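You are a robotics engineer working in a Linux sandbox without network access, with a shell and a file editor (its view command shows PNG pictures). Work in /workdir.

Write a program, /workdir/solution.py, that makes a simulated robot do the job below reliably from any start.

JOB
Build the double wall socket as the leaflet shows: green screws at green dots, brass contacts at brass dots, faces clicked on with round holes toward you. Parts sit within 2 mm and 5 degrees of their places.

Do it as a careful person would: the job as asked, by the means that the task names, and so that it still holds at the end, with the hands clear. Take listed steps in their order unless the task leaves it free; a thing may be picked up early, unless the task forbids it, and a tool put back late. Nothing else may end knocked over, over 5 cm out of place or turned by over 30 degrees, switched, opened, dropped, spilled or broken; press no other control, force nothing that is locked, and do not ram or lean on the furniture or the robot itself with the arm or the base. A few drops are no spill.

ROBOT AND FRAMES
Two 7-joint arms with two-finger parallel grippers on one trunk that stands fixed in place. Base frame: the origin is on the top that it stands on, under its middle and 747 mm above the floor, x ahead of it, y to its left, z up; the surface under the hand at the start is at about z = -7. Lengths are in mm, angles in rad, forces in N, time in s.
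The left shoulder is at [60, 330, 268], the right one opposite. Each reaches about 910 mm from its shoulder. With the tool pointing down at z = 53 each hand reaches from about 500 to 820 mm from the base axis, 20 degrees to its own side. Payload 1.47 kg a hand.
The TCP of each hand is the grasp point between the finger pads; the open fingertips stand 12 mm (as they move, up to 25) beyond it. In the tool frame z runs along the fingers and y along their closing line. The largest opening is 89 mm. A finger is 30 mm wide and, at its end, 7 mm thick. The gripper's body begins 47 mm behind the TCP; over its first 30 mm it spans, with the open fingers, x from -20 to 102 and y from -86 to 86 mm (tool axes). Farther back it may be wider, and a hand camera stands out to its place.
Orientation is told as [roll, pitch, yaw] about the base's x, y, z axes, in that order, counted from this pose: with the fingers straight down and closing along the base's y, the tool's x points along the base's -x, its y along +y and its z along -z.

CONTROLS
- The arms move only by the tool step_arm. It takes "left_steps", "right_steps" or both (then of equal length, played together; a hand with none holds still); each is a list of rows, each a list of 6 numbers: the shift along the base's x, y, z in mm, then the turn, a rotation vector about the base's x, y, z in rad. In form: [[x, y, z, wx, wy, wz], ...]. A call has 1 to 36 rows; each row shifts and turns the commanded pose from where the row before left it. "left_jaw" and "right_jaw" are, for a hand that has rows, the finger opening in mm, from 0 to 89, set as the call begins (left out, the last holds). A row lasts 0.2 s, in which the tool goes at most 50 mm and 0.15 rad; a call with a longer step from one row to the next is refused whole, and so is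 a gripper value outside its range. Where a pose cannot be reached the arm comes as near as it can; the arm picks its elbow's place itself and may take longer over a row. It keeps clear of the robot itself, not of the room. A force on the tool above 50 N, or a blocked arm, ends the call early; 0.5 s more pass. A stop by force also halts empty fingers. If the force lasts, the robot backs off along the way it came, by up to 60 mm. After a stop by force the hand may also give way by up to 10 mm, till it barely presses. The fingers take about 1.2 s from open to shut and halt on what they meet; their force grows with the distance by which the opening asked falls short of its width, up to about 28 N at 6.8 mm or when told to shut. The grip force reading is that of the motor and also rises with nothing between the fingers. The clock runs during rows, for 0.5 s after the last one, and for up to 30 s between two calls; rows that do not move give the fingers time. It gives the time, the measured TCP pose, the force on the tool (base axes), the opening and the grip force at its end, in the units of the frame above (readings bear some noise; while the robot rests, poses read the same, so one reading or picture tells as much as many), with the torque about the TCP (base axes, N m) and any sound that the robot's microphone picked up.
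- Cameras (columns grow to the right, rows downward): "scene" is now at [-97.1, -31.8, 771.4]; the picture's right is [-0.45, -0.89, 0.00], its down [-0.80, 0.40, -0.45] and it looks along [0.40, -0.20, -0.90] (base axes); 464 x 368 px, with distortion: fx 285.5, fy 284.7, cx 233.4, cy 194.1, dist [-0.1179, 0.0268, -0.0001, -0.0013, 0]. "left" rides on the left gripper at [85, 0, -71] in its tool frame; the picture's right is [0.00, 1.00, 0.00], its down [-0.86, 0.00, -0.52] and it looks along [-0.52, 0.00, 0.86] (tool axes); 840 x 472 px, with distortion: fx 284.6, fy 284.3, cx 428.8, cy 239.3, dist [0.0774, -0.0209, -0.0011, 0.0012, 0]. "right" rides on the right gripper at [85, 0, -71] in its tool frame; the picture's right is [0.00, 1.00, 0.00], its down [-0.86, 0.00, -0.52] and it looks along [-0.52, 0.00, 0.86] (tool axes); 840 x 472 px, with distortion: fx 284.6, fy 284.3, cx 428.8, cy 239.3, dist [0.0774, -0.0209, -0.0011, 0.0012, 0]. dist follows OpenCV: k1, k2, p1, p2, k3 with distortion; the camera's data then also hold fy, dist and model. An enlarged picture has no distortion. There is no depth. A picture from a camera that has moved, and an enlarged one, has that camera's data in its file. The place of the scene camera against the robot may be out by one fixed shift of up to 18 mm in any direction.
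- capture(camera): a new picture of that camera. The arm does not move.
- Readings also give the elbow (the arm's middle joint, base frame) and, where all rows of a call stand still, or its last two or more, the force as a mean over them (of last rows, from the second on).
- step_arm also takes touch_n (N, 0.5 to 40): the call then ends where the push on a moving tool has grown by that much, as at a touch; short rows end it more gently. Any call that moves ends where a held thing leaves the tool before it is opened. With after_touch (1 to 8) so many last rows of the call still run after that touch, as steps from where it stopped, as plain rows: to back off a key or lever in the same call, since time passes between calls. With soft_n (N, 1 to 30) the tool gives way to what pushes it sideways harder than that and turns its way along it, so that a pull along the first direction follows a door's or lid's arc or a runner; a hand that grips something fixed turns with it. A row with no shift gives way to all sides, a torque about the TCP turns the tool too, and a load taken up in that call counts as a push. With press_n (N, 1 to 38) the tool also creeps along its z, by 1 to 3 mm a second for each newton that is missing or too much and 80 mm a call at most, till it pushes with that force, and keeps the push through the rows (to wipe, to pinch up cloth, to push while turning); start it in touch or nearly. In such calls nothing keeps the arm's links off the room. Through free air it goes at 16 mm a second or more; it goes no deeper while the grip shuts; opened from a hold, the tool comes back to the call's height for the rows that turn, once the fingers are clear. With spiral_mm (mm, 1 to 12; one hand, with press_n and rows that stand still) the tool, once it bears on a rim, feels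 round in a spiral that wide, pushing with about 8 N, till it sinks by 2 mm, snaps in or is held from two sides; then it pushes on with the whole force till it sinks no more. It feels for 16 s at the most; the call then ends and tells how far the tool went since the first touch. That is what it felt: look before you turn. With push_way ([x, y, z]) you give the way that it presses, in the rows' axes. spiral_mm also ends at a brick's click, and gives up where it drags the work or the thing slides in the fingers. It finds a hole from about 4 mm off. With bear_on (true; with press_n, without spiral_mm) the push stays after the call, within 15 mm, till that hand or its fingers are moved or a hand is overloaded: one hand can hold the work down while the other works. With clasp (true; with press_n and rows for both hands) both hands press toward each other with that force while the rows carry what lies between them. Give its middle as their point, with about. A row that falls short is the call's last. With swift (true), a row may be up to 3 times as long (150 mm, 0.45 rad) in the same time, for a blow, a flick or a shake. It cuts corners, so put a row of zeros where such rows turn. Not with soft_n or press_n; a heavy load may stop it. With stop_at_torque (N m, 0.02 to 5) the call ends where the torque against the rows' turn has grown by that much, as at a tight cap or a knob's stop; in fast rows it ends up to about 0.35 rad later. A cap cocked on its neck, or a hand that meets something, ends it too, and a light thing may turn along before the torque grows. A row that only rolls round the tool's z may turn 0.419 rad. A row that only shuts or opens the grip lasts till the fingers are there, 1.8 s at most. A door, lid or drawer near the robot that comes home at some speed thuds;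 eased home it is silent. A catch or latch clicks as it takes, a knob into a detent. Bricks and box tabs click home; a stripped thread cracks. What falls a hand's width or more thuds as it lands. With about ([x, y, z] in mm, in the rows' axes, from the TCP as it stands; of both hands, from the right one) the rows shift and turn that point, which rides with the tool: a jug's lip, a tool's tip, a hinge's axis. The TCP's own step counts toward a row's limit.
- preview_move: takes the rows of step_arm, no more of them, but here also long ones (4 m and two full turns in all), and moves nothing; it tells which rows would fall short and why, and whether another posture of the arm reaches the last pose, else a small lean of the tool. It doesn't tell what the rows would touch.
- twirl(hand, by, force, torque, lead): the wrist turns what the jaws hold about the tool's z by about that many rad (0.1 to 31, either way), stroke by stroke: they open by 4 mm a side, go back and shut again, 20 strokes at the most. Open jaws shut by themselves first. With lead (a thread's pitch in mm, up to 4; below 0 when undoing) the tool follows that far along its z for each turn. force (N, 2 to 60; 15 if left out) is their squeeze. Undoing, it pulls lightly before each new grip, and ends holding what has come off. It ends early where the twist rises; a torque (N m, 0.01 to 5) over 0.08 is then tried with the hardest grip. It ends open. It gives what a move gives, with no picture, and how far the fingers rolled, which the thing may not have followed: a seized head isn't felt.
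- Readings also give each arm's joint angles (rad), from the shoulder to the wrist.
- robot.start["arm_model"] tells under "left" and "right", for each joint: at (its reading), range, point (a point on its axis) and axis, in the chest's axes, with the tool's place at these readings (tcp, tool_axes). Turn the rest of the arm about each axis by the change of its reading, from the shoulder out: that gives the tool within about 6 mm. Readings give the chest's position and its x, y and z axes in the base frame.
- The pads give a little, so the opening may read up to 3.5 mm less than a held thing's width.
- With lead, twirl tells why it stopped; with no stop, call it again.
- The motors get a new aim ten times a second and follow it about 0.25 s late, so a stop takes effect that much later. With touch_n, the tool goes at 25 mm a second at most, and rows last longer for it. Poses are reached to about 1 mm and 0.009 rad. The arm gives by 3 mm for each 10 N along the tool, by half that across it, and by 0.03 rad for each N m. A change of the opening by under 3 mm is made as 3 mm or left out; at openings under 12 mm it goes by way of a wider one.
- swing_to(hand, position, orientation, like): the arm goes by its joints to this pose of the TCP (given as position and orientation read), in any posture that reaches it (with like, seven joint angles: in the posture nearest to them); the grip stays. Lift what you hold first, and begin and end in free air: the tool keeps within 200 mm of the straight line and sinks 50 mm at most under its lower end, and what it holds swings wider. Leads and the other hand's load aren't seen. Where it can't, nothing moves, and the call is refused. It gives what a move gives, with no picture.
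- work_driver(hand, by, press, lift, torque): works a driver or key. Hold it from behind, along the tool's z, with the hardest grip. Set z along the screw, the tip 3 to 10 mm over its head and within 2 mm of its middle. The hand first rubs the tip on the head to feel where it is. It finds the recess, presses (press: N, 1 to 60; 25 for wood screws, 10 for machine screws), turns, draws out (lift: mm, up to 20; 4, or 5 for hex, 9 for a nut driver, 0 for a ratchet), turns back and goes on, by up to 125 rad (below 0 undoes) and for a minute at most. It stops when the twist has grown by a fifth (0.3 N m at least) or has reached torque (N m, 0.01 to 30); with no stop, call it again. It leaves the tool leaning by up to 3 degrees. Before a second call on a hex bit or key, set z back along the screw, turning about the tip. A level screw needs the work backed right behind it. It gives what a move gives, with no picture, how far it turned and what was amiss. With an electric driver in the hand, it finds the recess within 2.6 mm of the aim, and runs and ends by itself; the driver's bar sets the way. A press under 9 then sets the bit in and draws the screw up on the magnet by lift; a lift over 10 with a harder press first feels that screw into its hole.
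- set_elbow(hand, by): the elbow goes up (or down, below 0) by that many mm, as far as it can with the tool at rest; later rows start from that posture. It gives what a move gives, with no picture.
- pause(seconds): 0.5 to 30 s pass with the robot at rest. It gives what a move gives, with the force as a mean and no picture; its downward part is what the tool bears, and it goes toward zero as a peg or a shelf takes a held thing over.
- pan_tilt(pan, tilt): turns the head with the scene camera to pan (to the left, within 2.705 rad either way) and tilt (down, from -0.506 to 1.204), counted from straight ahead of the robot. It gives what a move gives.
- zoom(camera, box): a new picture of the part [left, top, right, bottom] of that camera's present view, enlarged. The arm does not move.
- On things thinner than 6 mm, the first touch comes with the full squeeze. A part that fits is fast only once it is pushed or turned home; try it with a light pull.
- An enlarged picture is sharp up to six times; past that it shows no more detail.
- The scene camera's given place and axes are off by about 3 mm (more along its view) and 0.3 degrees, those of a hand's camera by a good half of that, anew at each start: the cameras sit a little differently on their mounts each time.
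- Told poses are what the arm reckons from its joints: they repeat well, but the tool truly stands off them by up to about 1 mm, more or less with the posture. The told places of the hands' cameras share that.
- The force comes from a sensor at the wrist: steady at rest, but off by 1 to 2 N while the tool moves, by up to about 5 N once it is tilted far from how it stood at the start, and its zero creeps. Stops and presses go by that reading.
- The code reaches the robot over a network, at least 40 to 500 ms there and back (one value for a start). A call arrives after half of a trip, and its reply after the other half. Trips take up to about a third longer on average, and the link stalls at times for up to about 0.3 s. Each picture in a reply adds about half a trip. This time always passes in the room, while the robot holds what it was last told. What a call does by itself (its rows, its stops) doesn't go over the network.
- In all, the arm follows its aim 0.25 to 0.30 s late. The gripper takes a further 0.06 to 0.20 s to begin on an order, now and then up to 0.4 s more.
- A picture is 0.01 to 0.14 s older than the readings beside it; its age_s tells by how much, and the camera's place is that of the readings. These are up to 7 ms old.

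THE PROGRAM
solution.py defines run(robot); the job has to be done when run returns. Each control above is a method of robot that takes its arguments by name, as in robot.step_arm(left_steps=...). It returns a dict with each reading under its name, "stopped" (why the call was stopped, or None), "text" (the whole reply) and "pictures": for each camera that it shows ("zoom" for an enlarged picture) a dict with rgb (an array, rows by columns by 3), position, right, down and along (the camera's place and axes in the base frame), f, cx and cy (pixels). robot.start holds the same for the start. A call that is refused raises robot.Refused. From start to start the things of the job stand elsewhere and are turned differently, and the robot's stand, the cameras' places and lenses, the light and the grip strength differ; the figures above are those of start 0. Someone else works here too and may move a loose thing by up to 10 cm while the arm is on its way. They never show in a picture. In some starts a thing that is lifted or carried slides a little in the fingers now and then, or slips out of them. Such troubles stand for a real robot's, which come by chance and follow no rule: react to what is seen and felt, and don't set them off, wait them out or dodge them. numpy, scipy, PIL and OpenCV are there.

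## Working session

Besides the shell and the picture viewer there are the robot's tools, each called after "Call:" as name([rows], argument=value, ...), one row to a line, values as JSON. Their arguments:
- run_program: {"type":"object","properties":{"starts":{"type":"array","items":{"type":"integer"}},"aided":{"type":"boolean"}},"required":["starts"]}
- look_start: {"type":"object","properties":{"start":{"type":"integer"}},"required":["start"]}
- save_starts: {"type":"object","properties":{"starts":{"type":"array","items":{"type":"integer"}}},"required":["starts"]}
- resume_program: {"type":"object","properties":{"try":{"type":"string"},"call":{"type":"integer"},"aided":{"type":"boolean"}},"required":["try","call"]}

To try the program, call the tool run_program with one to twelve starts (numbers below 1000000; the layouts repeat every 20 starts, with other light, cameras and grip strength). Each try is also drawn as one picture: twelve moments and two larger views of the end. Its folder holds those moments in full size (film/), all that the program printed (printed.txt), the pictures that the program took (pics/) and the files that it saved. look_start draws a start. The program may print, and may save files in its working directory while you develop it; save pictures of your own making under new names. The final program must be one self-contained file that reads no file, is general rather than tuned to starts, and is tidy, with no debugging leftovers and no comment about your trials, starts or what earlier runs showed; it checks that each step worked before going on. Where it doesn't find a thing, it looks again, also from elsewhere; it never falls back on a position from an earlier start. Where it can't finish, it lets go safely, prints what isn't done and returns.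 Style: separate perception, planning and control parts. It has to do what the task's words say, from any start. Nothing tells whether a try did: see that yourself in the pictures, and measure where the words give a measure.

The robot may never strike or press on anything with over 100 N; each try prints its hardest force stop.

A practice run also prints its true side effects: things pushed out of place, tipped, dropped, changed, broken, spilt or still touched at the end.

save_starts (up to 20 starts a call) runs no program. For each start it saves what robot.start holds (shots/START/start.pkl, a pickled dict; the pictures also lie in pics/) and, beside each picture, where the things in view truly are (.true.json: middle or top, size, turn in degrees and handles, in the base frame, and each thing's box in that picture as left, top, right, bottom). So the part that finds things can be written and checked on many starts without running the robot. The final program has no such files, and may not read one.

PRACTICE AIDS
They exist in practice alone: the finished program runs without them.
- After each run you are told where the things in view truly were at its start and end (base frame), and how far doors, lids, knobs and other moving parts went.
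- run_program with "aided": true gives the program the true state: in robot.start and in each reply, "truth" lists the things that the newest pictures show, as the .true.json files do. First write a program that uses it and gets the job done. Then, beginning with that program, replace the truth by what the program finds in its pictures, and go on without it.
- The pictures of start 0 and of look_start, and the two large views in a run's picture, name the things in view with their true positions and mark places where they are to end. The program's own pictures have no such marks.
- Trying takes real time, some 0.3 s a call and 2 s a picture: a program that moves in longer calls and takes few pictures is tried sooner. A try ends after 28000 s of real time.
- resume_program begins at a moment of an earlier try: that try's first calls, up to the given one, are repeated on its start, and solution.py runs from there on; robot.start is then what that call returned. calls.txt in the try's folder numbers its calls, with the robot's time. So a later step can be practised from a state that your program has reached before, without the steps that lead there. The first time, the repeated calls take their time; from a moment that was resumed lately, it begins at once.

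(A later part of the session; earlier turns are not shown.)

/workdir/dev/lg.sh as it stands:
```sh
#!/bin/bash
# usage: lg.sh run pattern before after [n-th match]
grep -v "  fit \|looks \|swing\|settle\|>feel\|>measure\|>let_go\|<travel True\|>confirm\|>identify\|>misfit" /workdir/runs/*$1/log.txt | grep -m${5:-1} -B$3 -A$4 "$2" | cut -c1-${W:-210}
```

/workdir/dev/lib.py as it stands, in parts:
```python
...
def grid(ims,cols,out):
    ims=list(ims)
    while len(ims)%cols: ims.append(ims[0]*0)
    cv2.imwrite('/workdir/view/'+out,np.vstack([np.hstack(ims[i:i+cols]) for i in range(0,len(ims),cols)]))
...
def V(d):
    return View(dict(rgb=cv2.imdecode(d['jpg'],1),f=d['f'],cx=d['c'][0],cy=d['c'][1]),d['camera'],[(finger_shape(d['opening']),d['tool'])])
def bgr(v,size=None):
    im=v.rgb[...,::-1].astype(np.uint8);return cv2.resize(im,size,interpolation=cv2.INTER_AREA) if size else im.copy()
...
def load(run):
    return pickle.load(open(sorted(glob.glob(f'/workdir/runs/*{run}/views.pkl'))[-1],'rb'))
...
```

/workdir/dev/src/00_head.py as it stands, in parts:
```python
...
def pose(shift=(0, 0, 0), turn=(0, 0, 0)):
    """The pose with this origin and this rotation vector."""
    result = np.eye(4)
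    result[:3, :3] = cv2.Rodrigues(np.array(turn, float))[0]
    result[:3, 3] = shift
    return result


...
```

```bash
cd /workdir/dev; W=260 ./lg.sh 029_start88 "held thing left" 14 60
```

```text
 130  190.2 v53    <measure_work None jig [278.24, 19.64, 6.7, 0.04, -0.03, -6.91] 
 132  199.8 v53    <feel None tool [279.8, 32.7, 35.0, 0.11, 0.0, -6.7] off [-0.25 -0.42 -0.53] F [0.  0.3 0.6] o 4.8
 134  203.2 v53   >secure bracket@[281.07, 45.02, 6.83, 0.11, -0.03, -6.75] bracket(0, 26.0, 0)
 135  203.2 v54     <measure_work None jig [278.47, 19.58, 6.72, 0.04, -0.02, -6.9] 
 135  203.2 v54    <misfit None bracket rel [-0.2, 0.24, 0.01, 0.0, -0.03, 0.17]
 135  203.2 v54   <secure True 
 135  203.2 v54  >install bracket(0, -26.0, 0)
 135  203.2 v54   >take right bracket@[197.23, 173.44, -5.78, 0.0, 0.05, -3.03] tool[196.58, 160.86, 22.4, -0.0, -0.05, 176.97] w4.6 o20.6 c0.46 ->[275.34, -6.23, 6.71, 0.04, -0.02, -6.9]
 136  204.8 v54    >travel [196.63, 160.85, 74.4, -180.0, 0.05, -3.03]
 139  211.1 v55     <identify 0.7496142983436584 bracket@[197.11, 174.14, -4.88, -0.01, 0.02, -3.01]
 139  211.1 v55    <confirm None bracket@[197.11, 174.14, -4.88, -0.01, 0.02, -3.01] table -5.3
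 141  217.1 v55    <feel None tool [196.5, 162.1, 23.4, 0.17, -0.23, 177.5] off [0.03 0.59 0.14] F [-0.1  0.2  1.2] o 20.8
 143  220.2 v55   >insert bracket(0, -26.0, 0)
 143  220.2 v55    >travel [273.94, -18.77, 74.81, -179.96, -0.02, -6.9] (188, 3) .
 145  220.8 v55     STOP stopped in row 1 (right hand): the held thing left the tool; the commanded pose is now the measured one
 145  220.8 v55     !travel stopped in row 1 (right hand): the held thing left the tool; the commanded pose is now the measured one
 145  220.8 v55    !insert stopped in row 1 (right hand): the held thing left the tool; the commanded pose is now the measured one
 145  220.8 v55   >free_hand
 147  224.2 v55   >recover bracket [197.1 174.   56.8]
 148  226.5 v55    >travel [197.09, 174.04, 164.72, 180.0, 0.0, -2.78]
 150  228.5 v55    >look_round
 152  228.5 v57     <identify 0.0 bracket@[210.91, 116.83, -5.28, 0.0, 0.0, 0.0]
 154  228.5 v59    <identify 0.6944913268089294 bracket@[205.56, 116.95, 15.72, 180.0, 0.03, -1.44]
 155  228.5 v60    <identify 0.0 bracket@[224.3, 121.36, 37.12, 180.0, 0.0, -3.31]
 156  228.5 v61    <identify 0.0 bracket@[196.54, 112.55, 14.32, 90.0, 0.0, 176.03]
 157  228.5 v62    <identify 0.0 bracket@[203.92, 112.86, 14.32, 90.0, 0.0, -3.31]
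 158  228.5 v63    <identify 0.0 bracket@[221.84, 116.47, 22.3, 120.0, -0.0, -3.31]
 158  228.5 v63   >stage . [275.34, -6.23, 6.71, 0.04, -0.02, -6.9]
 158  228.5 v63    >take right bracket@[205.56, 116.95, 15.72, 180.0, 0.03, -1.44] tool[205.71, 122.45, 19.87, -0.03, 0.0, -91.44] w66.8 o82.8 c-1.51 ->[250.0, 190.0, 15.12, 180.0, 0.0, 173.1]
 159  242.7 v63     >travel [205.74, 122.45, 71.87, -179.97, -0.0, 88.56]
 162  246.9 v64      <identify 0.6743181659638792 bracket@[206.18, 116.61, 15.61, 179.95, -0.01, -1.48]
 162  246.9 v64     <confirm None bracket@[206.18, 116.61, 15.61, 179.95, -0.01, -1.48] table -5.3
 164  253.4 v64     <feel None tool [206.0, 122.1, 20.2, 0.0, -0.11, -91.62] off [-0.35 -0.    0.45] F [-0.1  0.4  0.2] o 82.9
 166  256.9 v64    >lay_down .
 166  256.9 v64     >travel [249.31, 184.35, 72.02, -180.0, -0.0, -96.9] (188, 3) .
 169  263.3 v65     <measure_grip [-5.23, 0.24, 4.93, -0.02, -0.02, 89.87] 
 170  269.7 v65     <feel None tool [249.5, 185.0, 20.5, 0.11, -0.11, 82.91] off [-0.02  0.25  0.  ] F [0.1 0.6 0.7] o 67.2
 172  272.6 v65   >stage . [275.34, -6.23, 6.71, 0.04, -0.02, -6.9]
 172  272.6 v65    >take right bracket@[249.9, 190.23, 15.58, 179.87, -0.09, 173.03] tool[250.94, 198.61, 19.28, -0.1, -25.0, -96.92] w66.8 o82.8 c-0.35 ->[69.87, 161.23, 11.32, 90.0, 0.0, 83.1]
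 173  279.9 v65     >travel [253.97, 222.67, 71.28, -179.9, 25.0, 83.08]
 174  279.9 v65      PREVIEW right hand would fall short: row 13, 14, 15 (row 13: the arm would meet the other arm; short by 3.0 mm and 0.209 rad; another posture of the arm reaches the last pose)
 175  279.9 v65      PREVIEW right hand would fall short: row 13, 14, 15 (row 13: the arm would meet the other arm; short by 14.0 mm and 0.14 rad; another posture of the arm reaches the last pose)
 176  279.9 v65      PREVIEW right hand would fall short: row 13, 14, 16, 17, 18 (row 13: the arm would meet the other arm; short by 3.0 mm and 0.244 rad; another posture of the arm reaches the last pose)
 180  289.5 v66      <identify 0.6610744548637246 bracket@[250.28, 189.18, 15.61, -179.94, 0.01, 173.09]
 180  289.5 v66     <confirm None bracket@[250.28, 189.18, 15.61, -179.94, 0.01, 173.09] table -5.3
 182  296.0 v66     <feel None tool [251.4, 197.7, 19.7, -0.11, -24.81, -97.12] off [0.09 0.18 0.35] F [0.1 0.5 0.2] o 82.6
 184  299.5 v66    >lay_down .
 184  299.5 v66     >travel [64.35, 161.88, 72.9, 180.0, -64.87, -6.9] (188, 3) .
 184  299.5 v66     <travel False 
 184  299.5 v66     !lay_down there is no way for a bracket to its place
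 184  299.5 v66    !stage there is no way for a bracket to its place
 184  299.5 v66   >free_hand
 186  303.4 v66    >lay_down .
 186  303.4 v66     !lay_down there is no way for a bracket to its place
 186  303.4 v66    !free_hand there is no way for a bracket to its place
 186  303.4 v66   >free_hand
 187  305.1 v66    >lay_down .
 187  305.1 v66     !lay_down there is no way for a bracket to its place
 187  305.1 v66    !free_hand there is no way for a bracket to its place
 187  305.1 v66   >free_hand
 188  306.8 v66    >lay_down .
 188  306.8 v66     !lay_down there is no way for a bracket to its place
 188  306.8 v66    !free_hand there is no way for a bracket to its place
 188  306.8 v66   >free_hand
 189  308.5 v66    >lay_down .
 189  308.5 v66     !lay_down there is no way for a bracket to its place
 189  308.5 v66    !free_hand there is no way for a bracket to its place
 189  308.5 v66   >free_hand
 190  310.3 v66    >lay_down .
 190  310.3 v66     !lay_down there is no way for a bracket to its place
 190  310.3 v66    !free_hand there is no way for a bracket to its place
 190  310.3 v66   >free_hand
 191  312.0 v66    >lay_down .
 191  312.0 v66     !lay_down there is no way for a bracket to its place
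 191  312.0 v66    !free_hand there is no way for a bracket to its place
```

```bash
cd /workdir/dev; W=250 ./lg.sh 029_start83 "finds no way to a bracket" 14 30 | grep -v "identify\|look_round"; echo ...; W=250 ./lg.sh 029_start83 "missed a face" 12 75 | grep -v "identify\|look_round\|!stage\|free_hand" | awk '/PREVIEW/{n++; if(n>2) next} !/PREVIEW/{n=0} {print}'
```

```text
 127  179.1 v50   <secure True 
 127  179.1 v50  >install bracket(0, -26.0, 0)
 127  179.1 v50   >take right bracket@[200.29, 265.29, -7.81, -0.02, -0.05, -167.88] tool[197.68, 277.6, 20.38, -0.02, -0.05, -167.88] w4.6 o20.6 c0.76 ->[263.73, -35.78, 4.97, -0.01, -0.03, 11.62]
 128  180.4 v50    >travel [197.72, 277.6, 72.38, -179.98, 0.05, 12.12]
 129  180.4 v50     PREVIEW right hand would fall short: row 11, 12, 13, 14, 15, 16 (row 11: the arm would meet the other arm; short by 17.0 mm and 0.175 rad; no clear posture reaches the last pose from here; it does with the tool turned by [0.262, 0
 130  180.4 v50     PREVIEW right hand would fall short: row 12, 13, 14, 15, 16 (row 12: the arm would meet the other arm; short by 21.0 mm and 0.122 rad; no clear posture reaches the last pose from here; it does with the tool turned by [0.262, 0.052
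 131  180.4 v50     PREVIEW right hand would fall short: row 12, 13, 14, 15, 16, 17, 18 (row 12: the arm would meet the other arm; short by 4.0 mm and 0.035 rad; no clear posture reaches the last pose from here; it does with the tool turned by [0.262
 132  180.4 v50     PREVIEW right hand would fall short: row 13, 14, 15, 16, 17, 18 (row 13: the arm would meet the other arm; short by 30.0 mm and 0.175 rad; no clear posture reaches the last pose from here; it does with the tool turned by [0.262, 0
 133  180.4 v50     PREVIEW right hand would fall short: row 18, 19, 20, 21, 22, 23, 24 (row 18: the arm would meet the other arm; short by 14.0 mm and 0.0 rad; no clear posture reaches the last pose from here; it does with the tool turned by [0.262,
 134  180.4 v50     PREVIEW right hand would fall short: row 21, 22, 23, 24 (row 21: the arm would meet the other arm; short by 39.0 mm and 0.262 rad; no clear posture reaches the last pose from here; it does with the tool turned by [0.262, 0.052, 0.
 135  180.4 v50     PREVIEW right hand would fall short: row 26, 27, 28, 29 (row 26: the arm would meet the other arm; short by 37.0 mm and 0.0 rad; no clear posture reaches the last pose from here; it does with the tool turned by [0.262, 0.052, 0.0]
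 136  180.4 v50     PREVIEW right hand would fall short: row 21, 22 (row 21: the arm would meet the other arm; short by 43.0 mm and 0.209 rad; no clear posture reaches the last pose from here; it does with the tool turned by [0.262, 0.052, 0.0] rad a
 137  180.4 v50     PREVIEW right hand would fall short: row 31, 32, 33, 34 (row 31: the arm would meet the other arm; short by 43.0 mm and 0.0 rad; no clear posture reaches the last pose from here; it does with the tool turned by [0.262, 0.052, 0.0]
 137  180.4 v50    <travel False 
 137  180.4 v50    !take the right hand finds no way to a bracket
 137  180.4 v50   >free_hand
 139  184.8 v50   >take right bracket@[200.29, 265.29, -7.81, -0.02, -0.05, -167.88] tool[197.68, 277.6, 20.38, -0.02, -0.05, -167.88] w4.6 o20.6 c3.76 ->[263.73, -35.78, 4.97, -0.01, -0.03, 11.62]
 140  185.7 v50    >travel [197.72, 277.6, 72.38, -179.98, 0.05, 12.12]
 141  185.7 v50     PREVIEW right hand would fall short: row 11, 12, 13, 14, 15, 16 (row 11: the arm would meet the other arm; short by 17.0 mm and 0.175 rad; no clear posture reaches the last pose from here; it does with the tool turned by [0.262, 0
 142  185.7 v50     PREVIEW right hand would fall short: row 12, 13, 14, 15, 16 (row 12: the arm would meet the other arm; short by 21.0 mm and 0.122 rad; no clear posture reaches the last pose from here; it does with the tool turned by [0.262, 0.052
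 143  185.7 v50     PREVIEW right hand would fall short: row 12, 13, 14, 15, 16, 17, 18 (row 12: the arm would meet the other arm; short by 4.0 mm and 0.035 rad; no clear posture reaches the last pose from here; it does with the tool turned by [0.262
 144  185.7 v50     PREVIEW right hand would fall short: row 13, 14, 15, 16, 17, 18 (row 13: the arm would meet the other arm; short by 30.0 mm and 0.175 rad; no clear posture reaches the last pose from here; it does with the tool turned by [0.262, 0
 145  185.7 v50     PREVIEW right hand would fall short: row 18, 19, 20, 21, 22, 23, 24 (row 18: the arm would meet the other arm; short by 14.0 mm and 0.0 rad; no clear posture reaches the last pose from here; it does with the tool turned by [0.262,
 146  185.7 v50     PREVIEW right hand would fall short: row 21, 22, 23, 24 (row 21: the arm would meet the other arm; short by 39.0 mm and 0.262 rad; no clear posture reaches the last pose from here; it does with the tool turned by [0.262, 0.052, 0.
 147  185.7 v50     PREVIEW right hand would fall short: row 26, 27, 28, 29 (row 26: the arm would meet the other arm; short by 37.0 mm and 0.0 rad; no clear posture reaches the last pose from here; it does with the tool turned by [0.262, 0.052, 0.0]
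 148  185.7 v50     PREVIEW right hand would fall short: row 21, 22 (row 21: the arm would meet the other arm; short by 43.0 mm and 0.209 rad; no clear posture reaches the last pose from here; it does with the tool turned by [0.262, 0.052, 0.0] rad a
 149  185.7 v50     PREVIEW right hand would fall short: row 31, 32, 33, 34 (row 31: the arm would meet the other arm; short by 43.0 mm and 0.0 rad; no clear posture reaches the last pose from here; it does with the tool turned by [0.262, 0.052, 0.0]
 149  185.7 v50    <travel False 
 149  185.7 v50    !take the right hand finds no way to a bracket
 149  185.7 v50   >free_hand
 150  188.5 v50   >stage . [263.73, -35.78, 4.97, -0.01, -0.03, 11.62]
 150  188.5 v50    >take left bracket@[200.29, 265.29, -7.81, -0.02, -0.05, -167.88] tool[238.85, 273.55, 21.04, 0.02, 25.0, 12.12] w33.2 o49.2 c0.06 ->[120.0, -150.0, -7.04, 0.0, 0.0, 146.62]
 150  188.5 v50     >travel [120.0, -709.8, 370.0, -180.0, 0.0, -90.0]
 154  204.3 v50     >travel [262.56, 278.63, 73.04, 179.98, -25.0, -167.88]
 159  214.8 v51     <confirm None bracket@[199.98, 265.44, -6.37, -0.0, -0.0, -168.09] table -7.0
 161  221.3 v51     <feel None tool [238.0, 273.9, 21.9, 0.4, 25.1, 12.32] off [-0.24  0.41  0.07] F [-0.2  0.2 -0.2] o 48.7
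 163  224.2 v51    >lay_down .
 163  224.2 v51     >travel [153.66, -172.18, 74.64, 180.0, -24.95, 146.62] (188, 3) .
 166  230.3 v52     <measure_grip [23.42, 0.38, 43.97, -180.0, -24.93, 0.19] 
 167  236.5 v52     <feel None tool [153.1, -172.7, 23.7, 0.29, 25.1, -33.0] off [-0.02 -0.57 -0.  ] F [0.3 0.3 0. ] o 32.5
 169  239.6 v52   >take left bracket@[120.01, -150.48, -6.18, -0.18, -0.16, 146.7] tool[126.94, -140.07, 22.04, -0.18, -0.16, 146.7] w4.6 o20.6 c-0.15 ->[263.73, -35.78, 4.97, -0.01, -0.03, 11.62]
 170  240.9 v52    >travel [126.98, -140.29, 74.04, -179.82, 0.16, -33.3]
 173  247.1 v53    <confirm None bracket@[119.39, -150.5, -6.79, 0.0, -0.0, 146.58] table -7.0
...
 313  519.4 v78    <measure_work None jig [258.49, -10.54, 5.1, -0.03, 0.05, 11.47] brac[0.31, -0.0] brac[-0.06, -0.05] back[0.28, 0.05] back[0.05, -0.68] bras[0.01, 0.11] bras[-0.36, -1.04] tinn[0.48, 0.33]
 315  526.9 v78    <feel None tool [265.0, -41.9, 55.3, 0.0, 0.0, 11.17] off [ 0.19  0.12 -0.16] F [-0.1  0.5 -0.3] o 4.0
 317  529.9 v78   >secure tinned contact@[265.17, -41.78, 17.86, -0.0, -0.0, 11.32] tinned contact(0, -31.4, 5.4)
 318  529.9 v79     <measure_work None jig [258.27, -10.58, 5.02, -0.04, 0.04, 11.49] brac[0.27, -0.01] brac[-0.12, 0.02] back[0.2, 0.01] back[-0.01, -0.49] bras[-0.04, 0.04] bras[-0.38, -0.86] tinn[0.42, 0.27]
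 318  529.9 v79    <misfit None tinned contact rel [-0.0, -0.42, 0.0, 0.01, -0.0, -0.26]
 318  529.9 v79   <secure True 
 318  529.9 v79  >install face(0, 26.0, 14.65)
 318  529.9 v79   >take left face@[328.15, 399.21, -6.06, -0.0, -0.04, 92.02] tool[328.15, 399.19, 21.12, 0.0, 0.04, -87.98] w34 o44 c-1.44 ->[253.33, 14.96, 19.66, -0.04, 0.04, 11.29]
 319  531.9 v79    >travel [328.15, 399.15, 73.12, 180.0, -0.04, 92.02]
 323  540.8 v80    <confirm None face@[328.87, 398.31, -7.06, -0.01, 0.02, 91.99] table -7.0
 325  547.2 v80    <feel None tool [328.2, 398.2, 20.2, 0.0, 0.0, -88.01] off [-0.71 -0.14  0.12] F [ 0.2  0.3 -0.1] o 44.0
 327  550.3 v80    !take the fingers have missed a face
 329  553.8 v80   >recover face [328.9 398.3   2.2]
 330  555.4 v80    >travel [328.87, 398.32, 163.02, 180.0, 0.0, 91.98]
 334  557.4 v82   >take right face@[323.74, 314.86, -7.24, -0.0, 0.01, 90.35] tool[323.74, 314.87, 19.94, -0.0, 0.01, 90.35] w34 o44 c-1.46 ->[253.33, 14.96, 19.66, -0.04, 0.04, 11.29]
 334  557.4 v82    >travel [120.0, 710.2, 370.0, 180.0, 0.0, 90.0]
 337  563.0 v82    >travel [323.74, 314.87, 71.94, -180.0, -0.01, -89.65]
 341  574.3 v83    <confirm None face@[323.03, 315.04, -6.92, -0.01, -0.04, 90.46] table -7.0
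 343  580.3 v83    <feel None tool [323.1, 314.5, 20.1, 0.0, 0.0, 90.7] off [ 0.05 -0.55 -0.17] F [ 0.2 -0.6 -0.4] o 44.0
 345  583.2 v83   >insert face(0, 26.0, 14.65)
 345  583.2 v83    >travel [252.82, 14.87, 72.18, -179.96, -0.04, -168.71] (20, 3) .
 349  592.5 v84    <measure_grip [-0.52, -0.19, 27.2, 180.0, 0.0, 179.89] 
 349  592.5 v84    <measure_work None jig [258.46, -10.49, 4.75, 0.03, 0.01, 11.67] brac[0.32, -0.16] brac[-0.08, -0.14] back[0.2, 0.01] back[0.09, -0.68] bras[-0.04, 0.04] bras[-0.24, -1.28] tinn[0.42, 0.27] tinn[0.16, -0.84]
 351  600.0 v84    <feel None tool [253.4, 15.3, 48.1, -0.11, 0.06, 11.8] off [ 0.43  0.32 -0.  ] F [-0.2 -0.5  0.2] o 34.1
 353  603.2 v84   >secure face@[253.93, 15.16, 20.9, -0.12, 0.05, 11.92] face(0, 26.0, 14.65)
 353  603.2 v84    >press_on face@[253.93, 15.16, 20.9, -0.12, 0.05, 11.92] 46
 356  608.4 v84     <feel None tool [254.4, 15.6, 65.8, -0.11, 0.06, 11.8] off [0.43 0.42 0.  ] F [-0.3 -0.3  0.4] o 13.9
 357  609.3 v84        p [254.5, 15.8, 65.7] [-0.5, -0.6, 2.2]
 358  610.1 v84        p [254.6, 15.8, 65.6] [-0.1, -2.0, 6.8]
 359  611.0 v84        p [254.6, 15.9, 65.6] [-1.8, -2.3, 9.4]
 360  611.8 v84        p [254.6, 15.9, 65.6] [-0.4, -2.0, 10.7]
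 361  612.6 v84        p [254.6, 15.9, 65.5] [-1.0, -2.8, 13.2]
 362  613.5 v84        p [254.7, 15.8, 65.5] [-1.1, -2.4, 14.9]
 363  614.4 v84        p [254.7, 16.0, 65.4] [-2.3, -3.8, 20.0]
 364  615.2 v84        p [254.7, 16.0, 65.3] [-1.1, -3.8, 21.3]
 365  616.0 v84     HEARD snap
 365  616.0 v84        p [254.6, 15.4, 64.5] [-1.0, -3.2, 21.5]
 368  619.1 v85     <measure_work None jig [258.6, -10.28, 4.71, 0.03, -0.01, 11.63] brac[0.75, -0.03] brac[-0.12, -0.12] back[0.2, 0.01] back[0.04, -0.67] bras[-0.04, 0.04] bras[-0.31, -1.23] tinn[0.42, 0.27] tinn[0.06, -0.75]
 368  619.1 v85    <misfit None face rel [0.31, 0.05, 0.0, -0.0, -0.02, 0.2]
 368  619.1 v85   <secure True 
 368  619.1 v85  >install face(0, -26.0, 14.65)
 368  619.1 v85   >stage . [263.88, -36.15, 19.35, 0.03, -0.01, 11.54]
 368  619.1 v85    >take right face@[100.29, -460.68, -8.4, -0.0, -0.04, -155.74] tool[99.25, -458.31, 20.74, 0.04, -25.0, 114.24] w63.2 o73.2 c0.61 ->[80.0, -560.0, -7.29, 0.0, 0.0, 101.63]
 369  624.8 v85     >travel [109.24, -480.41, 72.74, 179.96, 25.0, -65.76]
 370  624.8 v85      PREVIEW right hand would fall short: row 26, 27, 28, 29, 30, 31, 32, 33, 34, 35 (row 26: the arm would meet the robot's body; short by 18.0 mm and 0.017 rad; another posture of the arm reaches the last pose)
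 371  624.8 v85      PREVIEW right hand would fall short: row 19, 20, 21 (row 19: the arm would meet the robot's body; short by 108.0 mm and 0.0 rad; another posture of the arm reaches the last pose)
 371  624.8 v85     <travel False 
 371  624.8 v85     !take the right hand finds no way to a face
 372  627.3 v85   >stage . [263.88, -36.15, 19.35, 0.03, -0.01, 11.54]
 372  627.3 v85    >take right face@[100.29, -460.68, -8.4, -0.0, -0.04, -155.74] tool[88.83, -465.84, 19.82, -0.01, 45.0, -155.75] w34 o44 c1.98 ->[80.0, -560.0, -7.29, 0.0, 0.0, -33.37]
 373  632.3 v85     >travel [41.43, -487.21, 71.82, -179.99, -45.0, 24.25]
 373  632.3 v85     <travel False 
 373  632.3 v85     !take the right hand finds no way to a face
 374  634.5 v85   >stage . [263.88, -36.15, 19.35, 0.03, -0.01, 11.54]
 374  634.5 v85    >take right face@[100.29, -460.68, -8.4, -0.0, -0.04, -155.74] tool[79.81, -469.91, 20.54, -0.0, 35.0, -155.75] w34 o44 c3.17 ->[80.0, -560.0, -7.29, 0.0, 0.0, -33.37]
 375  638.9 v85     >travel [46.62, -484.87, 72.54, -180.0, -35.0, 24.25]
 375  638.9 v85     <travel False 
 375  638.9 v85     !take the right hand finds no way to a face
 376  641.1 v85   >stage . [263.88, -36.15, 19.35, 0.03, -0.01, 11.54]
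 376  641.1 v85    >take right face@[100.29, -460.68, -8.4, -0.0, -0.04, -155.74] tool[101.51, -463.33, 20.74, 0.04, -25.0, 114.24] w63.2 o73.2 c4.20 ->[80.0, -560.0, -7.29, 0.0, 0.0, 101.63]
 377  646.3 v85     >travel [111.5, -485.42, 72.74, 179.96, 25.0, -65.76]
 378  646.3 v85      PREVIEW right hand would fall short: row 26, 28, 29, 30, 31, 32, 33, 34, 35 (row 26: the arm would meet the robot's body; short by 8.0 mm and 0.0 rad; another posture of the arm reaches the last pose)
 384  668.6 v85      !travel the right arm falls short of a pose
 384  668.6 v85     !take the right arm falls short of a pose
 385  670.2 v85   >stage . [263.88, -36.15, 19.35, 0.03, -0.01, 11.54]
 385  670.2 v85    >take right face@[100.29, -460.68, -8.4, -0.0, -0.04, -155.74] tool[93.85, -463.58, 19.82, -0.01, 45.0, -155.75] w34 o44 c5.50 ->[80.0, -560.0, -7.29, 0.0, 0.0, -33.37]
 386  675.6 v85     >travel [46.44, -484.95, 71.82, -179.99, -45.0, 24.25]
 386  675.6 v85     <travel False 
 386  675.6 v85     !take the right hand finds no way to a face
 387  677.8 v85   >stage . [263.88, -36.15, 19.35, 0.03, -0.01, 11.54]
 387  677.8 v85    >take right face@[100.29, -460.68, -8.4, -0.0, -0.04, -155.74] tool[96.99, -453.3, 20.74, 0.04, -25.0, 114.24] w63.2 o73.2 c6.88 ->[80.0, -560.0, -7.29, 0.0, 0.0, 101.63]
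 388  683.6 v85     >travel [106.98, -475.39, 72.74, 179.96, 25.0, -65.76]
 389  683.6 v85      PREVIEW right hand would fall short: row 22, 23 (row 22: joint 1, 2 at its end (1 is at the shoulder); short by 38.0 mm and 0.0 rad; another posture of the arm reaches the last pose)
```

```bash
cd /workdir/dev; cat > lq.sh <<'E'
#!/bin/bash
# terse log: lq.sh run pattern before after
grep -v "  fit \|looks \|>swing\|settle\|>feel\|measure\|>let_go\|<travel True\|>confirm\|identify\|misfit\|look_round\|!stage\|>free_hand\|!travel\|!insert\|  p \[\|secure\|press_on" /workdir/runs/*$1/log.txt | awk '/PREVIEW/{n++; if(n>1) next} !/PREVIEW/{n=0} {print}' | grep -m${5:-1} -B$3 -A$4 "$2" | sed -E 's/(\.[0-9])[0-9]/\1/g; s/  +/ /g; s/the commanded pose.*//' | cut -c1-${W:-210}
E
chmod +x lq.sh; ./lq.sh 029_start96 "missed a back" 5 95
```

```text
 111 183.9 v36 >install back(0, 26.0, 1.5)
 111 183.9 v36 >take right back@[222.5, 324.5, -11.5, 0.0, 0.0, -36.5] tool[222.5, 324.4, 16.1, -0.0, -0.0, 143.4] w34 o44 c-1.0 ->[283.0, 30.4, 1.8, -0.0, -0.0, 4.1]
 112 186.1 v36 >travel [222.5, 324.4, 68.1, -179.9, 0.0, -36.5]
 115 190.8 v37 <confirm None back@[220.5, 324.2, -10.5, -0.0, 0.0, -36.3] table -11.7
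 117 197.4 v37 <feel None tool [221.1, 324.2, 17.2, -0.1, -0.1, 143.8] off [ 0.5 -0.0 0.1] F [-0.1 -0.3 1.1] o 44.1
 119 201.0 v37 !take the fingers have missed a back
 121 204.8 v37 >recover back [220.6 324.2 -2.7]
 122 206.7 v37 >travel [220.5, 324.2, 158.3, 180.0, 0.0, -36.2]
 126 209.0 v39 >take left back@[398.4, 49.4, -11.3, 0.0, -0.0, -66.2] tool[398.3, 49.4, 16.3, -0.0, 0.0, 113.7] w34 o44 c-0.2 ->[283.0, 30.4, 1.8, -0.0, -0.0, 4.1]
 126 209.0 v39 >travel [119.8, -709.9, 370.0, -180.0, 0.0, -90.0]
 130 223.0 v39 >travel [398.3, 49.4, 68.3, -179.9, -0.0, -66.2]
 134 236.4 v39 <swing None tool [398.5, 49.5, 68.6, -0.1, -0.1, 113.7] off [0. 0. 0.] F [-0.7 -0.1 0.2] o 43.5
 135 236.4 v40 <confirm None back@[397.9, 49.4, -10.8, -0.0, 0.0, -66.3] table -11.7
 137 243.0 v40 <feel None tool [398.0, 49.2, 16.7, -0.0, 0.2, 113.7] off [ 0.0 -0.2 -0.2 ] F [-0.5 0.2 0.5] o 43.5
 139 246.3 v40 >insert back(0, 26.0, 1.5)
 139 246.3 v40 >travel [283.2, 30.5, 67.9, 179.9, -0.0, 4.1] (140, 3) .
 144 254.6 v41 >lay_down .
 144 254.6 v41 >travel [200.2, 140.0, 67.9, 180.0, 0.0, 4.1] (140, 3) .
 148 264.9 v42 <feel None tool [200.3, 139.6, 16.8, 0.1, 0.2, -175.6] off [ 0.1 -0.4 -0. ] F [-0.5 0. 0.9] o 33.9
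 150 268.2 v42 >take right back@[200.2, 139.5, -10.7, -0.1, -0.2, 4.3] tool[200.1, 139.5, 16.8, 0.1, 0.2, -175.6] w34 o44 c-0.5 ->[283.0, 30.4, 1.8, -0.0, -0.0, 4.1]
 150 268.2 v42 >travel [120.0, 710.0, 370.0, 180.0, 0.0, 90.0]
 153 277.2 v42 >travel [199.8, 139.6, 68.8, 179.9, -0.2, 4.3]
 157 288.6 v43 <confirm None back@[199.2, 140.0, -10.7, -0.0, 0.0, 4.7] table -11.7
 159 295.5 v43 <feel None tool [199.7, 140.7, 16.8, 0.1, 0.1, -174.9] off [ 0.5 0.6 -0.1] F [-0.4 -0.3 0.9] o 44.1
 161 299.3 v43 >insert back(0, 26.0, 1.5)
 161 299.3 v43 >travel [283.6, 30.5, 67.9, 179.9, -0.0, 4.1] (140, 3) .
 166 313.1 v44 <feel None tool [284.3, 30.6, 30.7, 0.1, 0.2, -175.7] off [0.2 0.1 0.1] F [-0.1 -0.4 0.3] o 33.9
 169 316.9 v45 >install back(0, -26.0, 1.5)
 169 316.9 v45 >stage . [286.7, -21.6, 2.1, 0.0, -0.0, 4.0]
 169 316.9 v45 >take right back@[173.9, 288.4, -11.1, -0.0, 0.0, -33.8] tool[190.2, 277.4, 16.8, 0.0, -15.0, 146.1] w34 o44 c-0.9 ->[200.0, 140.0, -11.3, 0.0, 0.0, 4.1]
 170 321.6 v45 >travel [201.8, 269.7, 68.8, 179.9, 15.0, -33.8]
 173 324.8 v46 <confirm None back@[173.2, 288.9, -10.4, -0.0, 0.0, -33.7] table -11.4
 175 331.4 v46 <feel None tool [189.6, 278.6, 17.8, 0.4, -15.0, 146.3] off [0.0 0.5 0.1] F [-0.1 -0.1 0.7] o 44.4
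 177 334.6 v46 >lay_down .
 177 334.6 v46 >travel [219.9, 141.4, 69.5, 180.0, 14.9, 4.1] (140, 3) .
 181 344.8 v47 <feel None tool [220.0, 141.8, 18.4, 0.2, -14.9, -175.9] off [-0.0 0.3 -0. ] F [-0.2 0. 1.2] o 33.9
 183 348.0 v47 >take right back@[199.9, 140.2, -10.4, -0.1, -0.0, 4.4] tool[199.9, 140.2, 17.2, 0.1, 0.0, -175.5] w34 o44 c-1.1 ->[286.7, -21.6, 2.1, 0.0, -0.0, 4.0]
 184 349.2 v47 >travel [199.8, 140.4, 69.2, 179.8, -0.0, 4.4]
 187 351.5 v48 <confirm None back@[200.9, 140.1, -10.8, -0.0, 0.0, 4.4] table -11.4
 189 358.3 v48 <feel None tool [201.2, 140.6, 17.2, 0.4, 0.0, -175.6] off [0.2 0.3 0.3] F [-0.3 -0.2 1. ] o 44.4
 191 361.5 v48 >insert back(0, -26.0, 1.5)
 191 361.5 v48 >travel [287.0, -21.6, 68.7, -179.9, -0.0, 4.0] (140, 3) .
 196 375.8 v49 <feel None tool [286.4, -21.4, 31.2, 0.2, -0.1, -175.9] off [-0.2 0.2 0.3] F [-0.6 -0.4 0.6] o 33.9
 199 379.0 v50 >install brass contact(0, 31.4, 5.4)
 199 379.0 v50 >take right brass contact@[266.4, -152.8, -5.8, 0.0, -0.0, 3.8] tool[266.4, -152.8, 30.3, 0.0, -0.0, 3.8] w4 o16 c-0.4 ->[283.0, 35.8, 6.0, -0.0, -0.0, 4.3]
 200 381.3 v50 >travel [266.4, -152.8, 82.3, 180.0, 0.0, -176.1]
 204 387.8 v52 <confirm None brass contact@[266.9, -152.0, -5.1, 0.0, -0.0, 4.0] table -11.3
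 206 394.8 v52 <feel None tool [267.0, -152.1, 31.3, 0.2, 0.0, 4.5] off [ 0.0 -0.0 0.2] F [-0.7 -0.4 0.9] o 15.9
 208 398.0 v52 >insert brass contact(0, 31.4, 5.4)
 208 398.0 v52 >travel [282.9, 35.8, 77.0, -179.9, 0.0, -175.6] (56, 3) .
 213 411.5 v53 <feel None tool [284.2, 36.5, 45.1, 0.4, 0.0, 4.5] off [0.1 0.3 0.2] F [-0.7 -0.3 0.8] o 3.9
 216 414.9 v54 >install brass contact(0, -20.6, 5.4)
 216 414.9 v54 >take left brass contact@[268.5, -182.4, -5.1, 0.0, -0.0, 3.9] tool[268.5, -182.4, 31.0, 0.0, -0.0, 3.9] w4 o16 c-0.1 ->[286.7, -15.8, 6.5, 0.0, -0.0, 4.0]
 216 414.9 v54 >travel [119.8, -709.9, 370.0, -180.0, 0.0, -90.0]
 220 429.0 v54 >travel [268.4, -182.4, 83.0, 179.9, 0.0, -176.0]
 225 440.8 v56 <confirm None brass contact@[269.0, -182.3, -5.5, 0.0, 0.0, 3.8] table -10.8
 227 448.0 v56 <feel None tool [269.7, -182.4, 30.3, 0.4, 0.0, 3.7] off [ 0.6 -0.0 -0.4 ] F [0.3 0.4 0.6] o 16.5
 229 451.1 v56 >insert brass contact(0, -20.6, 5.4)
 229 451.1 v56 >travel [287.3, -15.8, 77.2, 179.9, 0.0, -175.9] (56, 3) .
 234 464.0 v57 <feel None tool [288.2, -16.9, 44.7, 0.2, 0.0, 3.6] off [ 0.1 -0.1 0.6] F [0.1 0.2 1.1] o 3.9
 237 467.4 v58 >install tinned contact(0, 20.6, 5.4)
 237 467.4 v58 >take left tinned contact@[270.6, -212.7, -5.4, -0.0, -0.0, 3.7] tool[270.6, -212.7, 31.9, -0.0, -0.0, 3.7] w4 o16 c-0.5 ->[285.7, 23.9, 6.1, -0.0, 0.0, 3.7]
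 238 469.5 v58 >travel [270.6, -212.6, 83.9, -179.9, 0.0, -176.2]
 242 472.4 v60 <confirm None tinned contact@[271.1, -212.5, -5.4, -0.0, -0.0, 3.7] table -11.2
 244 479.8 v60 <feel None tool [270.9, -212.1, 31.5, 0.2, 0.0, 3.6] off [-0.2 0.4 -0.5] F [0.1 0.1 0.9] o 15.9
 246 483.1 v60 >insert tinned contact(0, 20.6, 5.4)
 246 483.1 v60 >travel [285.5, 23.9, 77.8, -179.9, -0.0, -176.2] (56, 3) .
 251 495.9 v61 <feel None tool [285.6, 24.0, 51.0, 0.2, -0.1, 3.6] off [0.0 0.2 0.3] F [ 0.2 -0.1 0.3] o 3.9
 254 499.2 v62 >install tinned contact(0, -31.4, 5.4)
 254 499.2 v62 >take left tinned contact@[272.5, -243.0, -5.4, -0.0, -0.0, 3.6] tool[272.5, -242.9, 32.0, -0.0, -0.0, 3.6] w4 o16 c-0.5 ->[288.3, -27.6, 6.1, 0.0, 0.0, 3.7]
 255 501.3 v62 >travel [272.5, -242.8, 84.0, -179.9, 0.0, -176.3]
 259 504.4 v64 <confirm None tinned contact@[272.9, -242.5, -5.0, -0.0, 0.0, 3.8] table -11.2
 261 511.5 v64 <feel None tool [272.8, -242.3, 31.5, 0.2, 0.0, 3.6] off [-0.1 0.2 -0.9] F [0.1 0.3 0.6] o 15.9
 263 514.6 v64 >insert tinned contact(0, -31.4, 5.4)
 263 514.6 v64 >travel [288.1, -27.6, 77.3, 179.9, -0.0, -176.2] (56, 3) .
 268 526.8 v65 <feel None tool [288.8, -27.5, 50.7, 0.4, 0.0, 3.6] off [0.2 0.1 0.4] F [ 0. -0.4 0.4] o 3.9
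 272 533.2 v65 >take left tinned contact@[288.8, -27.1, 14.1, 0.3, -0.0, 3.6] tool[288.8, -27.4, 51.6, 0.3, -0.0, 3.6] w4 o16 c-0.5 ->[288.5, -27.6, 6.1, -0.0, 0.0, 3.7]
 273 534.7 v65 >travel [288.9, -27.7, 103.6, 179.6, 0.0, -176.3]
 276 536.8 v66 <confirm None tinned contact@[285.5, -26.9, 17.9, 0.3, 0.1, 3.6] table -11.3
 278 543.3 v66 <feel None tool [285.5, -27.2, 55.3, 0.4, 0.0, 3.6] off [-0.1 -0. -0.1] F [0.2 0.1 0.6] o 15.9
 280 546.1 v66 !take the fingers have missed a tinned contact
 282 549.8 v66 >recover tinned contact [285.6 -27. 26.6]
 283 552.0 v66 >travel [285.5, -26.9, 158.7, -180.0, 0.0, -176.3]
 303 554.3 v84 >travel [285.5, -26.9, 158.7, 180.0, 0.0, -56.0]
 320 584.2 v99 >travel [285.5, -26.9, 158.7, 180.0, 0.0, 63.2]
 339 609.6 v116 >stage . [288.5, -27.6, 6.1, -0.0, 0.0, 3.7]
 340 638.0 v116 >recover tinned contact [285.6 -27. 26.6]
 340 638.0 v116 >travel [285.5, -26.9, 158.7, 180.0, 0.0, 63.2]
 360 640.1 v134 >travel [285.5, -26.9, 158.7, -180.0, 0.0, -176.4]
 380 673.0 v152 >travel [285.5, -26.9, 158.7, 180.0, 0.0, -57.0]
 396 699.8 v166 >travel [288.5, -27.6, 95.7, -180.0, 0.0, -176.2]
 399 722.7 v167 >install face(0, 26.0, 14.6)
 399 722.7 v167 >take right face@[380.3, 275.6, -11.4, -0.0, 0.0, 178.7] tool[380.3, 275.6, 15.7, -0.0, 0.0, 178.7] w34 o44 c-1.4 ->[285.1, 30.0, 15.3, -0.0, 0.0, 3.6]
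 399 722.7 v167 >travel [120.0, 710.0, 370.0, 180.0, 0.0, 90.0]
 403 735.1 v167 >travel [380.3, 275.6, 67.7, -179.9, -0.0, -1.2]
 407 745.8 v168 <confirm None face@[378.4, 275.9, -10.8, -0.0, -0.0, 179.0] table -11.3
 409 752.6 v168 <feel None tool [377.5, 275.9, 15.9, 0.0, -0.1, 179.1] off [-0.9 0.0 -0.4] F [-1.1 -0.8 0.8] o 44.1
 411 755.8 v168 >insert face(0, 26.0, 14.6)
 411 755.8 v168 >travel [286.0, 30.0, 67.6, -179.9, -0.0, -176.3] (20, 3) .
 416 770.0 v169 <feel None tool [285.0, 31.1, 44.4, 0.1, 0.0, 4.1] off [-0.1 0.3 0. ] F [-1. -0.4 1.3] o 33.9
 421 778.7 v169 <feel None tool [283.3, 32.3, 62.2, 0.1, 0.0, 4.1] off [-0.6 1.0 0. ] F [-1.1 -0.7 1.3] o 14.1
```

```bash
cd /workdir/dev; grep "<calibrate\|fit fingers" ../runs/029_start96/log.txt | cut -c1-160; awk '$1>=142 && $1<=143' ../runs/029_start96/log.txt | cut -c1-200 | grep fit; awk '$1>=266 && $1<=272' ../runs/029_start96/log.txt | grep -v "fit brac\|fit back\|fit bras" | cut -c1-200; cat lib.py
```

```text
  13   20.1 v0       fit fingers fit[340.8, 60.68, 350.65, 179.92, 0.13, 179.99] s0.55 n712 d [-0.9  0.5 -0.8 -0.1 -0.  -0.1]
  16   23.0 v1       fit fingers fit[341.01, 60.69, 350.41, 179.94, 0.11, 179.98] s0.53 n724 d [-1.1  0.5 -0.6 -0.1  0.  -0.1]
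  19   25.9 v2       fit fingers fit[340.85, 60.59, 350.6, 179.96, 0.09, 179.96] s0.49 n732 d [-1.   0.4 -0.8 -0.   0.  -0.1]
  22   29.0 v3       fit fingers fit[341.02, 60.6, 350.36, 179.96, 0.11, 179.94] s0.48 n738 d [-1.1  0.4 -0.6 -0.   0.  -0.1]
  22   29.0 v3    <calibrate None [-0.25, -1.52, 0.49, -0.0, -0.08, 0.04]
  58   84.4 v23      fit fingers fit[338.65, -58.74, 354.33, 179.96, 0.09, -179.86] s0.60 n712 d [ 1.1  0.9 -4.1 -0.   0.  -0.2]
  61   87.3 v24      fit fingers fit[338.01, -58.74, 355.07, 179.99, 0.12, -179.89] s0.57 n712 d [ 1.8  0.9 -5.  -0.  -0.  -0.2]
  64   90.1 v25      fit fingers fit[338.18, -58.71, 354.77, 179.99, 0.12, -179.9] s0.55 n736 d [ 1.5  0.9 -4.7 -0.  -0.  -0.2]
  67   93.0 v26      fit fingers fit[338.41, -58.78, 354.58, -179.98, 0.12, -179.95] s0.51 n716 d [ 1.3  0.8 -4.6  0.  -0.  -0.2]
  67   93.0 v26   <calibrate None [-0.55, -1.41, 5.1, 0.01, -0.12, 0.18]
 142  250.5 v41       fit back fit[283.4, 30.13, 40.15, -0.22, -0.29, 4.41] s0.37 n623 d [-0.   0.2 -0.   0.  -0.   0.1]
 142  250.5 v41       fit back fit[283.09, 30.11, 39.86, -0.21, -0.1, 4.39] s0.38 n623 d [-0.3  0.3 -0.3  0.   0.2  0.1]
 266  518.7 v65    >measure_grip . tinned contact@[288.51, -26.93, 40.37, 0.4, 0.0, 3.61] [-0.23, 0.0, 36.53, 180.0, 0.0, 180.0]
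 266  518.7 v65    <measure_grip [-0.09, 0.07, 36.53, 179.98, 0.0, 179.98] 
 266  518.7 v65    >measure_work .
 266  518.7 v65       fit jig fit[286.58, 3.94, 0.73, -0.05, 0.02, 3.75] s0.59 n793 d [ 0.3 -0.2 -0.1 -0.   0.  -0. ]
 266  518.7 v65    <measure_work None jig [286.58, 3.94, 0.73, -0.05, 0.02, 3.75] brac[0.57, 0.17] brac[-0.07, -0.16] back[0.64, 0.05] back[-0.08, -0.22] bras[1.15, 0.24] bras[-0.01, 0.01] tinn[0.51, 
 266  518.7 v65    >settle [288.5, -27.66, 73.36, -179.97, -0.03, -176.25]
 267  521.3 v65    <settle None tool [288.7, -27.4, 73.1, 0.4, -0.11, 3.61] off [ 0.08  0.12 -0.13] F [-0.1 -0.4  0.4] o 3.9
 267  521.3 v65    >feel . .
 268  526.8 v65    <feel None tool [288.8, -27.5, 50.7, 0.4, 0.0, 3.61] off [0.28 0.12 0.47] F [ 0.  -0.4  0.4] o 3.9
 268  526.8 v65    >let_go
 270  529.5 v65     STOP stopped in row 2 (left hand): the force on the tool passed its limit at 50 N (the readings are from after the stop); the commanded pose is now the measured one
 270  529.5 v65     !let_go stopped in row 2 (left hand): the force on the tool passed its limit at 50 N (the readings are from after the stop); the commanded pose is now the measured one
 270  529.5 v65    !insert stopped in row 2 (left hand): the force on the tool passed its limit at 50 N (the readings are from after the stop); the commanded pose is now the measured one
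 270  529.5 v65   >free_hand
 272  533.2 v65   >take left tinned contact@[288.87, -27.17, 14.17, 0.38, -0.0, 3.63] tool[288.88, -27.42, 51.63, 0.38, -0.0, 3.63] w4 o16 c-0.59 ->[288.57, -27.61, 6.16, -0.05, 0.02, 3.78]
import glob,pickle,sys,time
for _f in sorted(glob.glob('/workdir/dev/src/*.py')): exec(compile(open(_f).read(),_f,'exec'))
np.set_printoptions(precision=2,suppress=True,linewidth=170)
def overlay(view,items,screens=(),zoom=1,crop=None,gain=1):
    im=np.clip(view.rgb[...,::-1]*gain,0,255).astype(np.uint8);off=np.zeros(2)
    if crop:
        uv=view.project(apply(items[0][1],items[0][0].corners));c=(uv.min(0)+uv.max(0))/2;zoom=min(np.array(crop)/(np.ptp(uv,axis=0)+20));off=np.array(crop)/2-c*zoom
    im=cv2.warpAffine(im,np.c_[np.eye(2)*zoom,off],crop or (int(im.shape[1]*zoom),int(im.shape[0]*zoom)),flags=cv2.INTER_CUBIC)
    for (sh,T),col in zip(items,itertools.cycle([(0,0,255),(0,255,0),(255,0,255),(0,255,255)])):
        P=apply(T,sh.edges[0]);P=P[view.sees(P,[*screens,*items])]
        for p in view.project(P)*zoom+off: cv2.circle(im,(int(p[0]*16),int(p[1]*16)),12,col,-1,cv2.LINE_AA,4)
    return im
def grid(ims,cols,out):
    ims=list(ims)
    while len(ims)%cols: ims.append(ims[0]*0)
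    cv2.imwrite('/workdir/view/'+out,np.vstack([np.hstack(ims[i:i+cols]) for i in range(0,len(ims),cols)]))
def six(T): return np.r_[origin(T),np.degrees(Rotation.from_matrix(T[:3,:3]).as_euler('xyz'))]
def V(d):
    return View(dict(rgb=cv2.imdecode(d['jpg'],1),f=d['f'],cx=d['c'][0],cy=d['c'][1]),d['camera'],[(finger_shape(d['opening']),d['tool'])])
def bgr(v,size=None):
    im=v.rgb[...,::-1].astype(np.uint8);return cv2.resize(im,size,interpolation=cv2.INTER_AREA) if size else im.copy()
KINDS={k.name:k for k in KIT}
def load(run):
    return pickle.load(open(sorted(glob.glob(f'/workdir/runs/*{run}/views.pkl'))[-1],'rb'))
def bench_of(o,i=-1):
    b=Bench();d=o[i];b.table=d['table'];b.things=[Thing(KINDS[n],p,STEPS[s] if type(s) is int else None) for n,p,s in d['things']]
    for e in o[:i%len(o)+1]:
        if e['f']<400 and e['tool'][2,3]>120: b.note_surroundings(V(e))
    return b
_st=pickle.load(open('/workdir/shots/0/start.pkl','rb'));CH={h:Chain(_st,h) for h in('left','right')}
def show(o,i,size=(840,475),things=None,gain=1):
    d=o[i];v=V(d);th=things if things is not None else [(KINDS[n].shape,p) for n,p,s in o[min(i+1,len(o)-1)]['things']]
    im=cv2.resize(overlay(v,th,gain=gain),size,interpolation=cv2.INTER_AREA);cv2.putText(im,str(i),(5,20),0,.7,(0,255,255),2);return im
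def drops():
    out=[]
    for r in sorted(glob.glob('/workdir/runs/019_*')):
        o=pickle.load(open(r+'/views.pkl','rb'))
        for d in pickle.load(open(r+'/drops.pkl','rb')): out.append(dict(d,o=o,run=r[-2:]))
    return out
```

```bash
cd /workdir/dev; export OMP_NUM_THREADS=1 OPENBLAS_NUM_THREADS=1; python3 - <<'E'
from lib import *
o=load('029_start96')
grid([bgr(V(o[i]),(800,450)) for i in (41,65,66,167)],2,'a.png')
E
```

```text
(no output)
```

View /workdir/view/a.png

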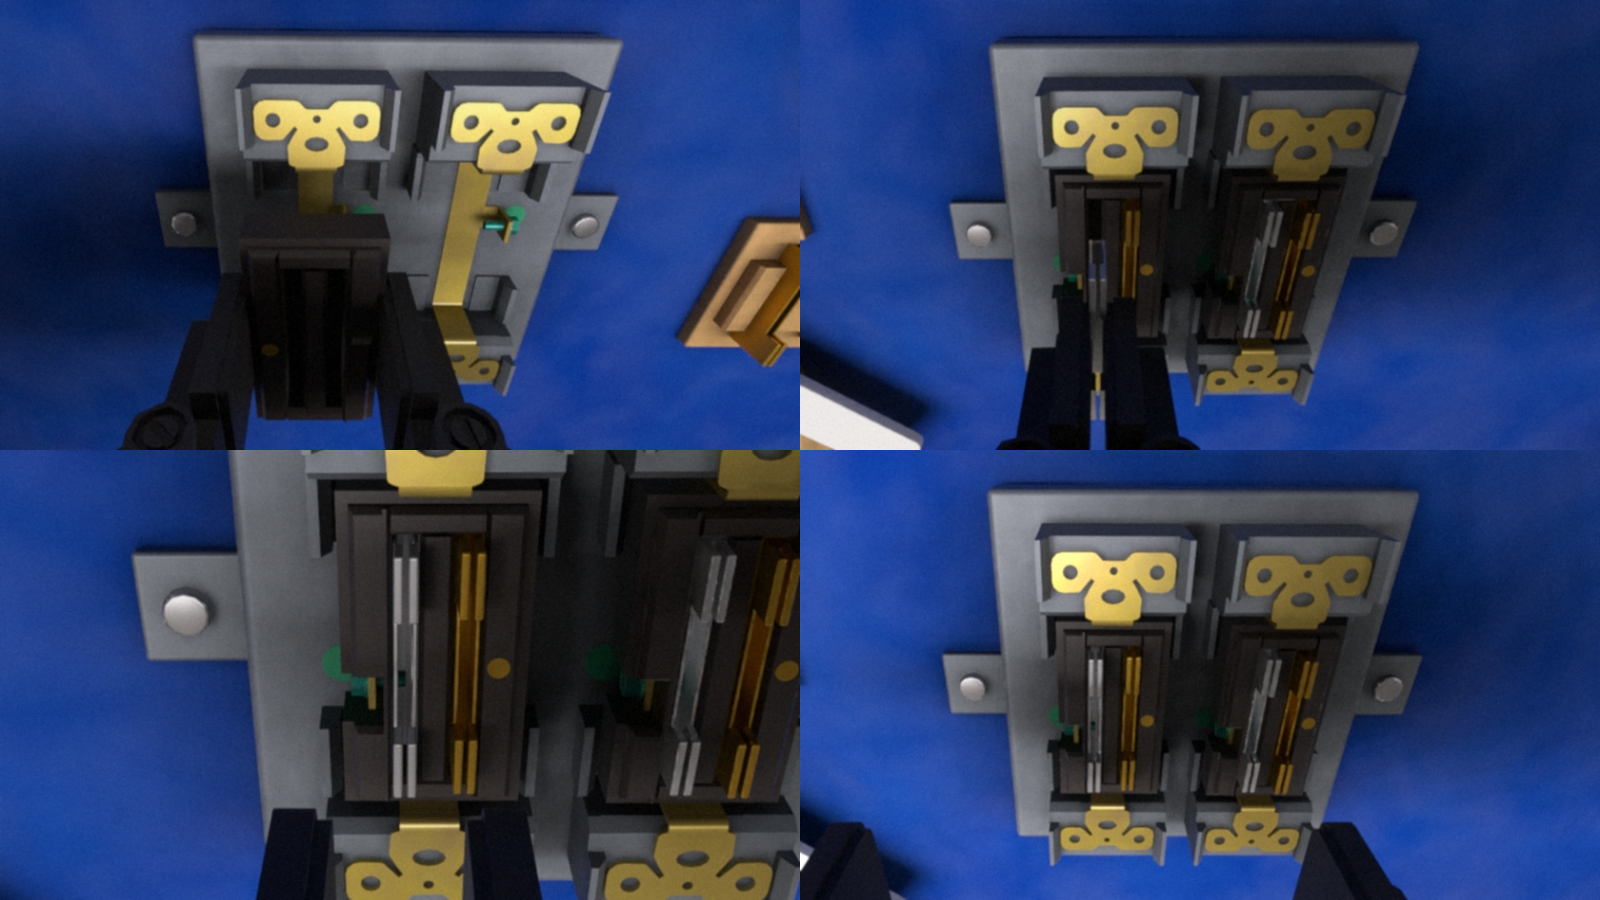

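```bash
cd /workdir/dev; grep -n "STOP\|HEARD" ../runs/029_start93/log.txt | cut -c1-150; cat ../runs/029_start93/printed.txt; grep -v "  fit" ../runs/029_start93/log.txt | grep "F \[" | awk -F'F \\[' '{split($2,a,"]"); n=split(a[1],b," "); s=sqrt(b[1]^2+b[2]^2+b[3]^2); if(s>4) print}' | cut -c1-170; grep -i "stop\|force" ../runs/029_start93/calls.txt | head; cat > /workdir/solution.py <<'E'
def run(robot):
    s=robot.start
    print(s["left_position"],s["left_ft_force"],s["left_opening"],s["left_joint angles"])
    for dz in (0,0.5,0.5,1,1,1,1,2,2,2):
        s=robot.step_arm(left_steps=[[0,0,dz,0,0,0]])
        print(s["left_position"],s["left_ft_force"],s["stopped"],s["left_joint angles"])
E
```

```text
562: 218  389.9 v62     STOP stopped in row 1 (right hand): the force on the tool passed its limit at 50 N (the readings are from after the stop); the
651: 253  468.7 v68     STOP stopped in row 1 (left hand): the force on the tool passed its limit at 50 N (the readings are from after the stop); the 
818: 321  609.1 v77     HEARD snap
924: 370  703.8 v82     HEARD snap
963: 383  726.1 v84     STOP stopped in row 7 (right hand): the held thing left the tool; the commanded pose is now the measured one
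Setback: stopped in row 7 (right hand): the held thing left the tool; the commanded pose is now the measured one.
The double wall socket is built.
calls 438 views 92 real 796 cpu 42
```

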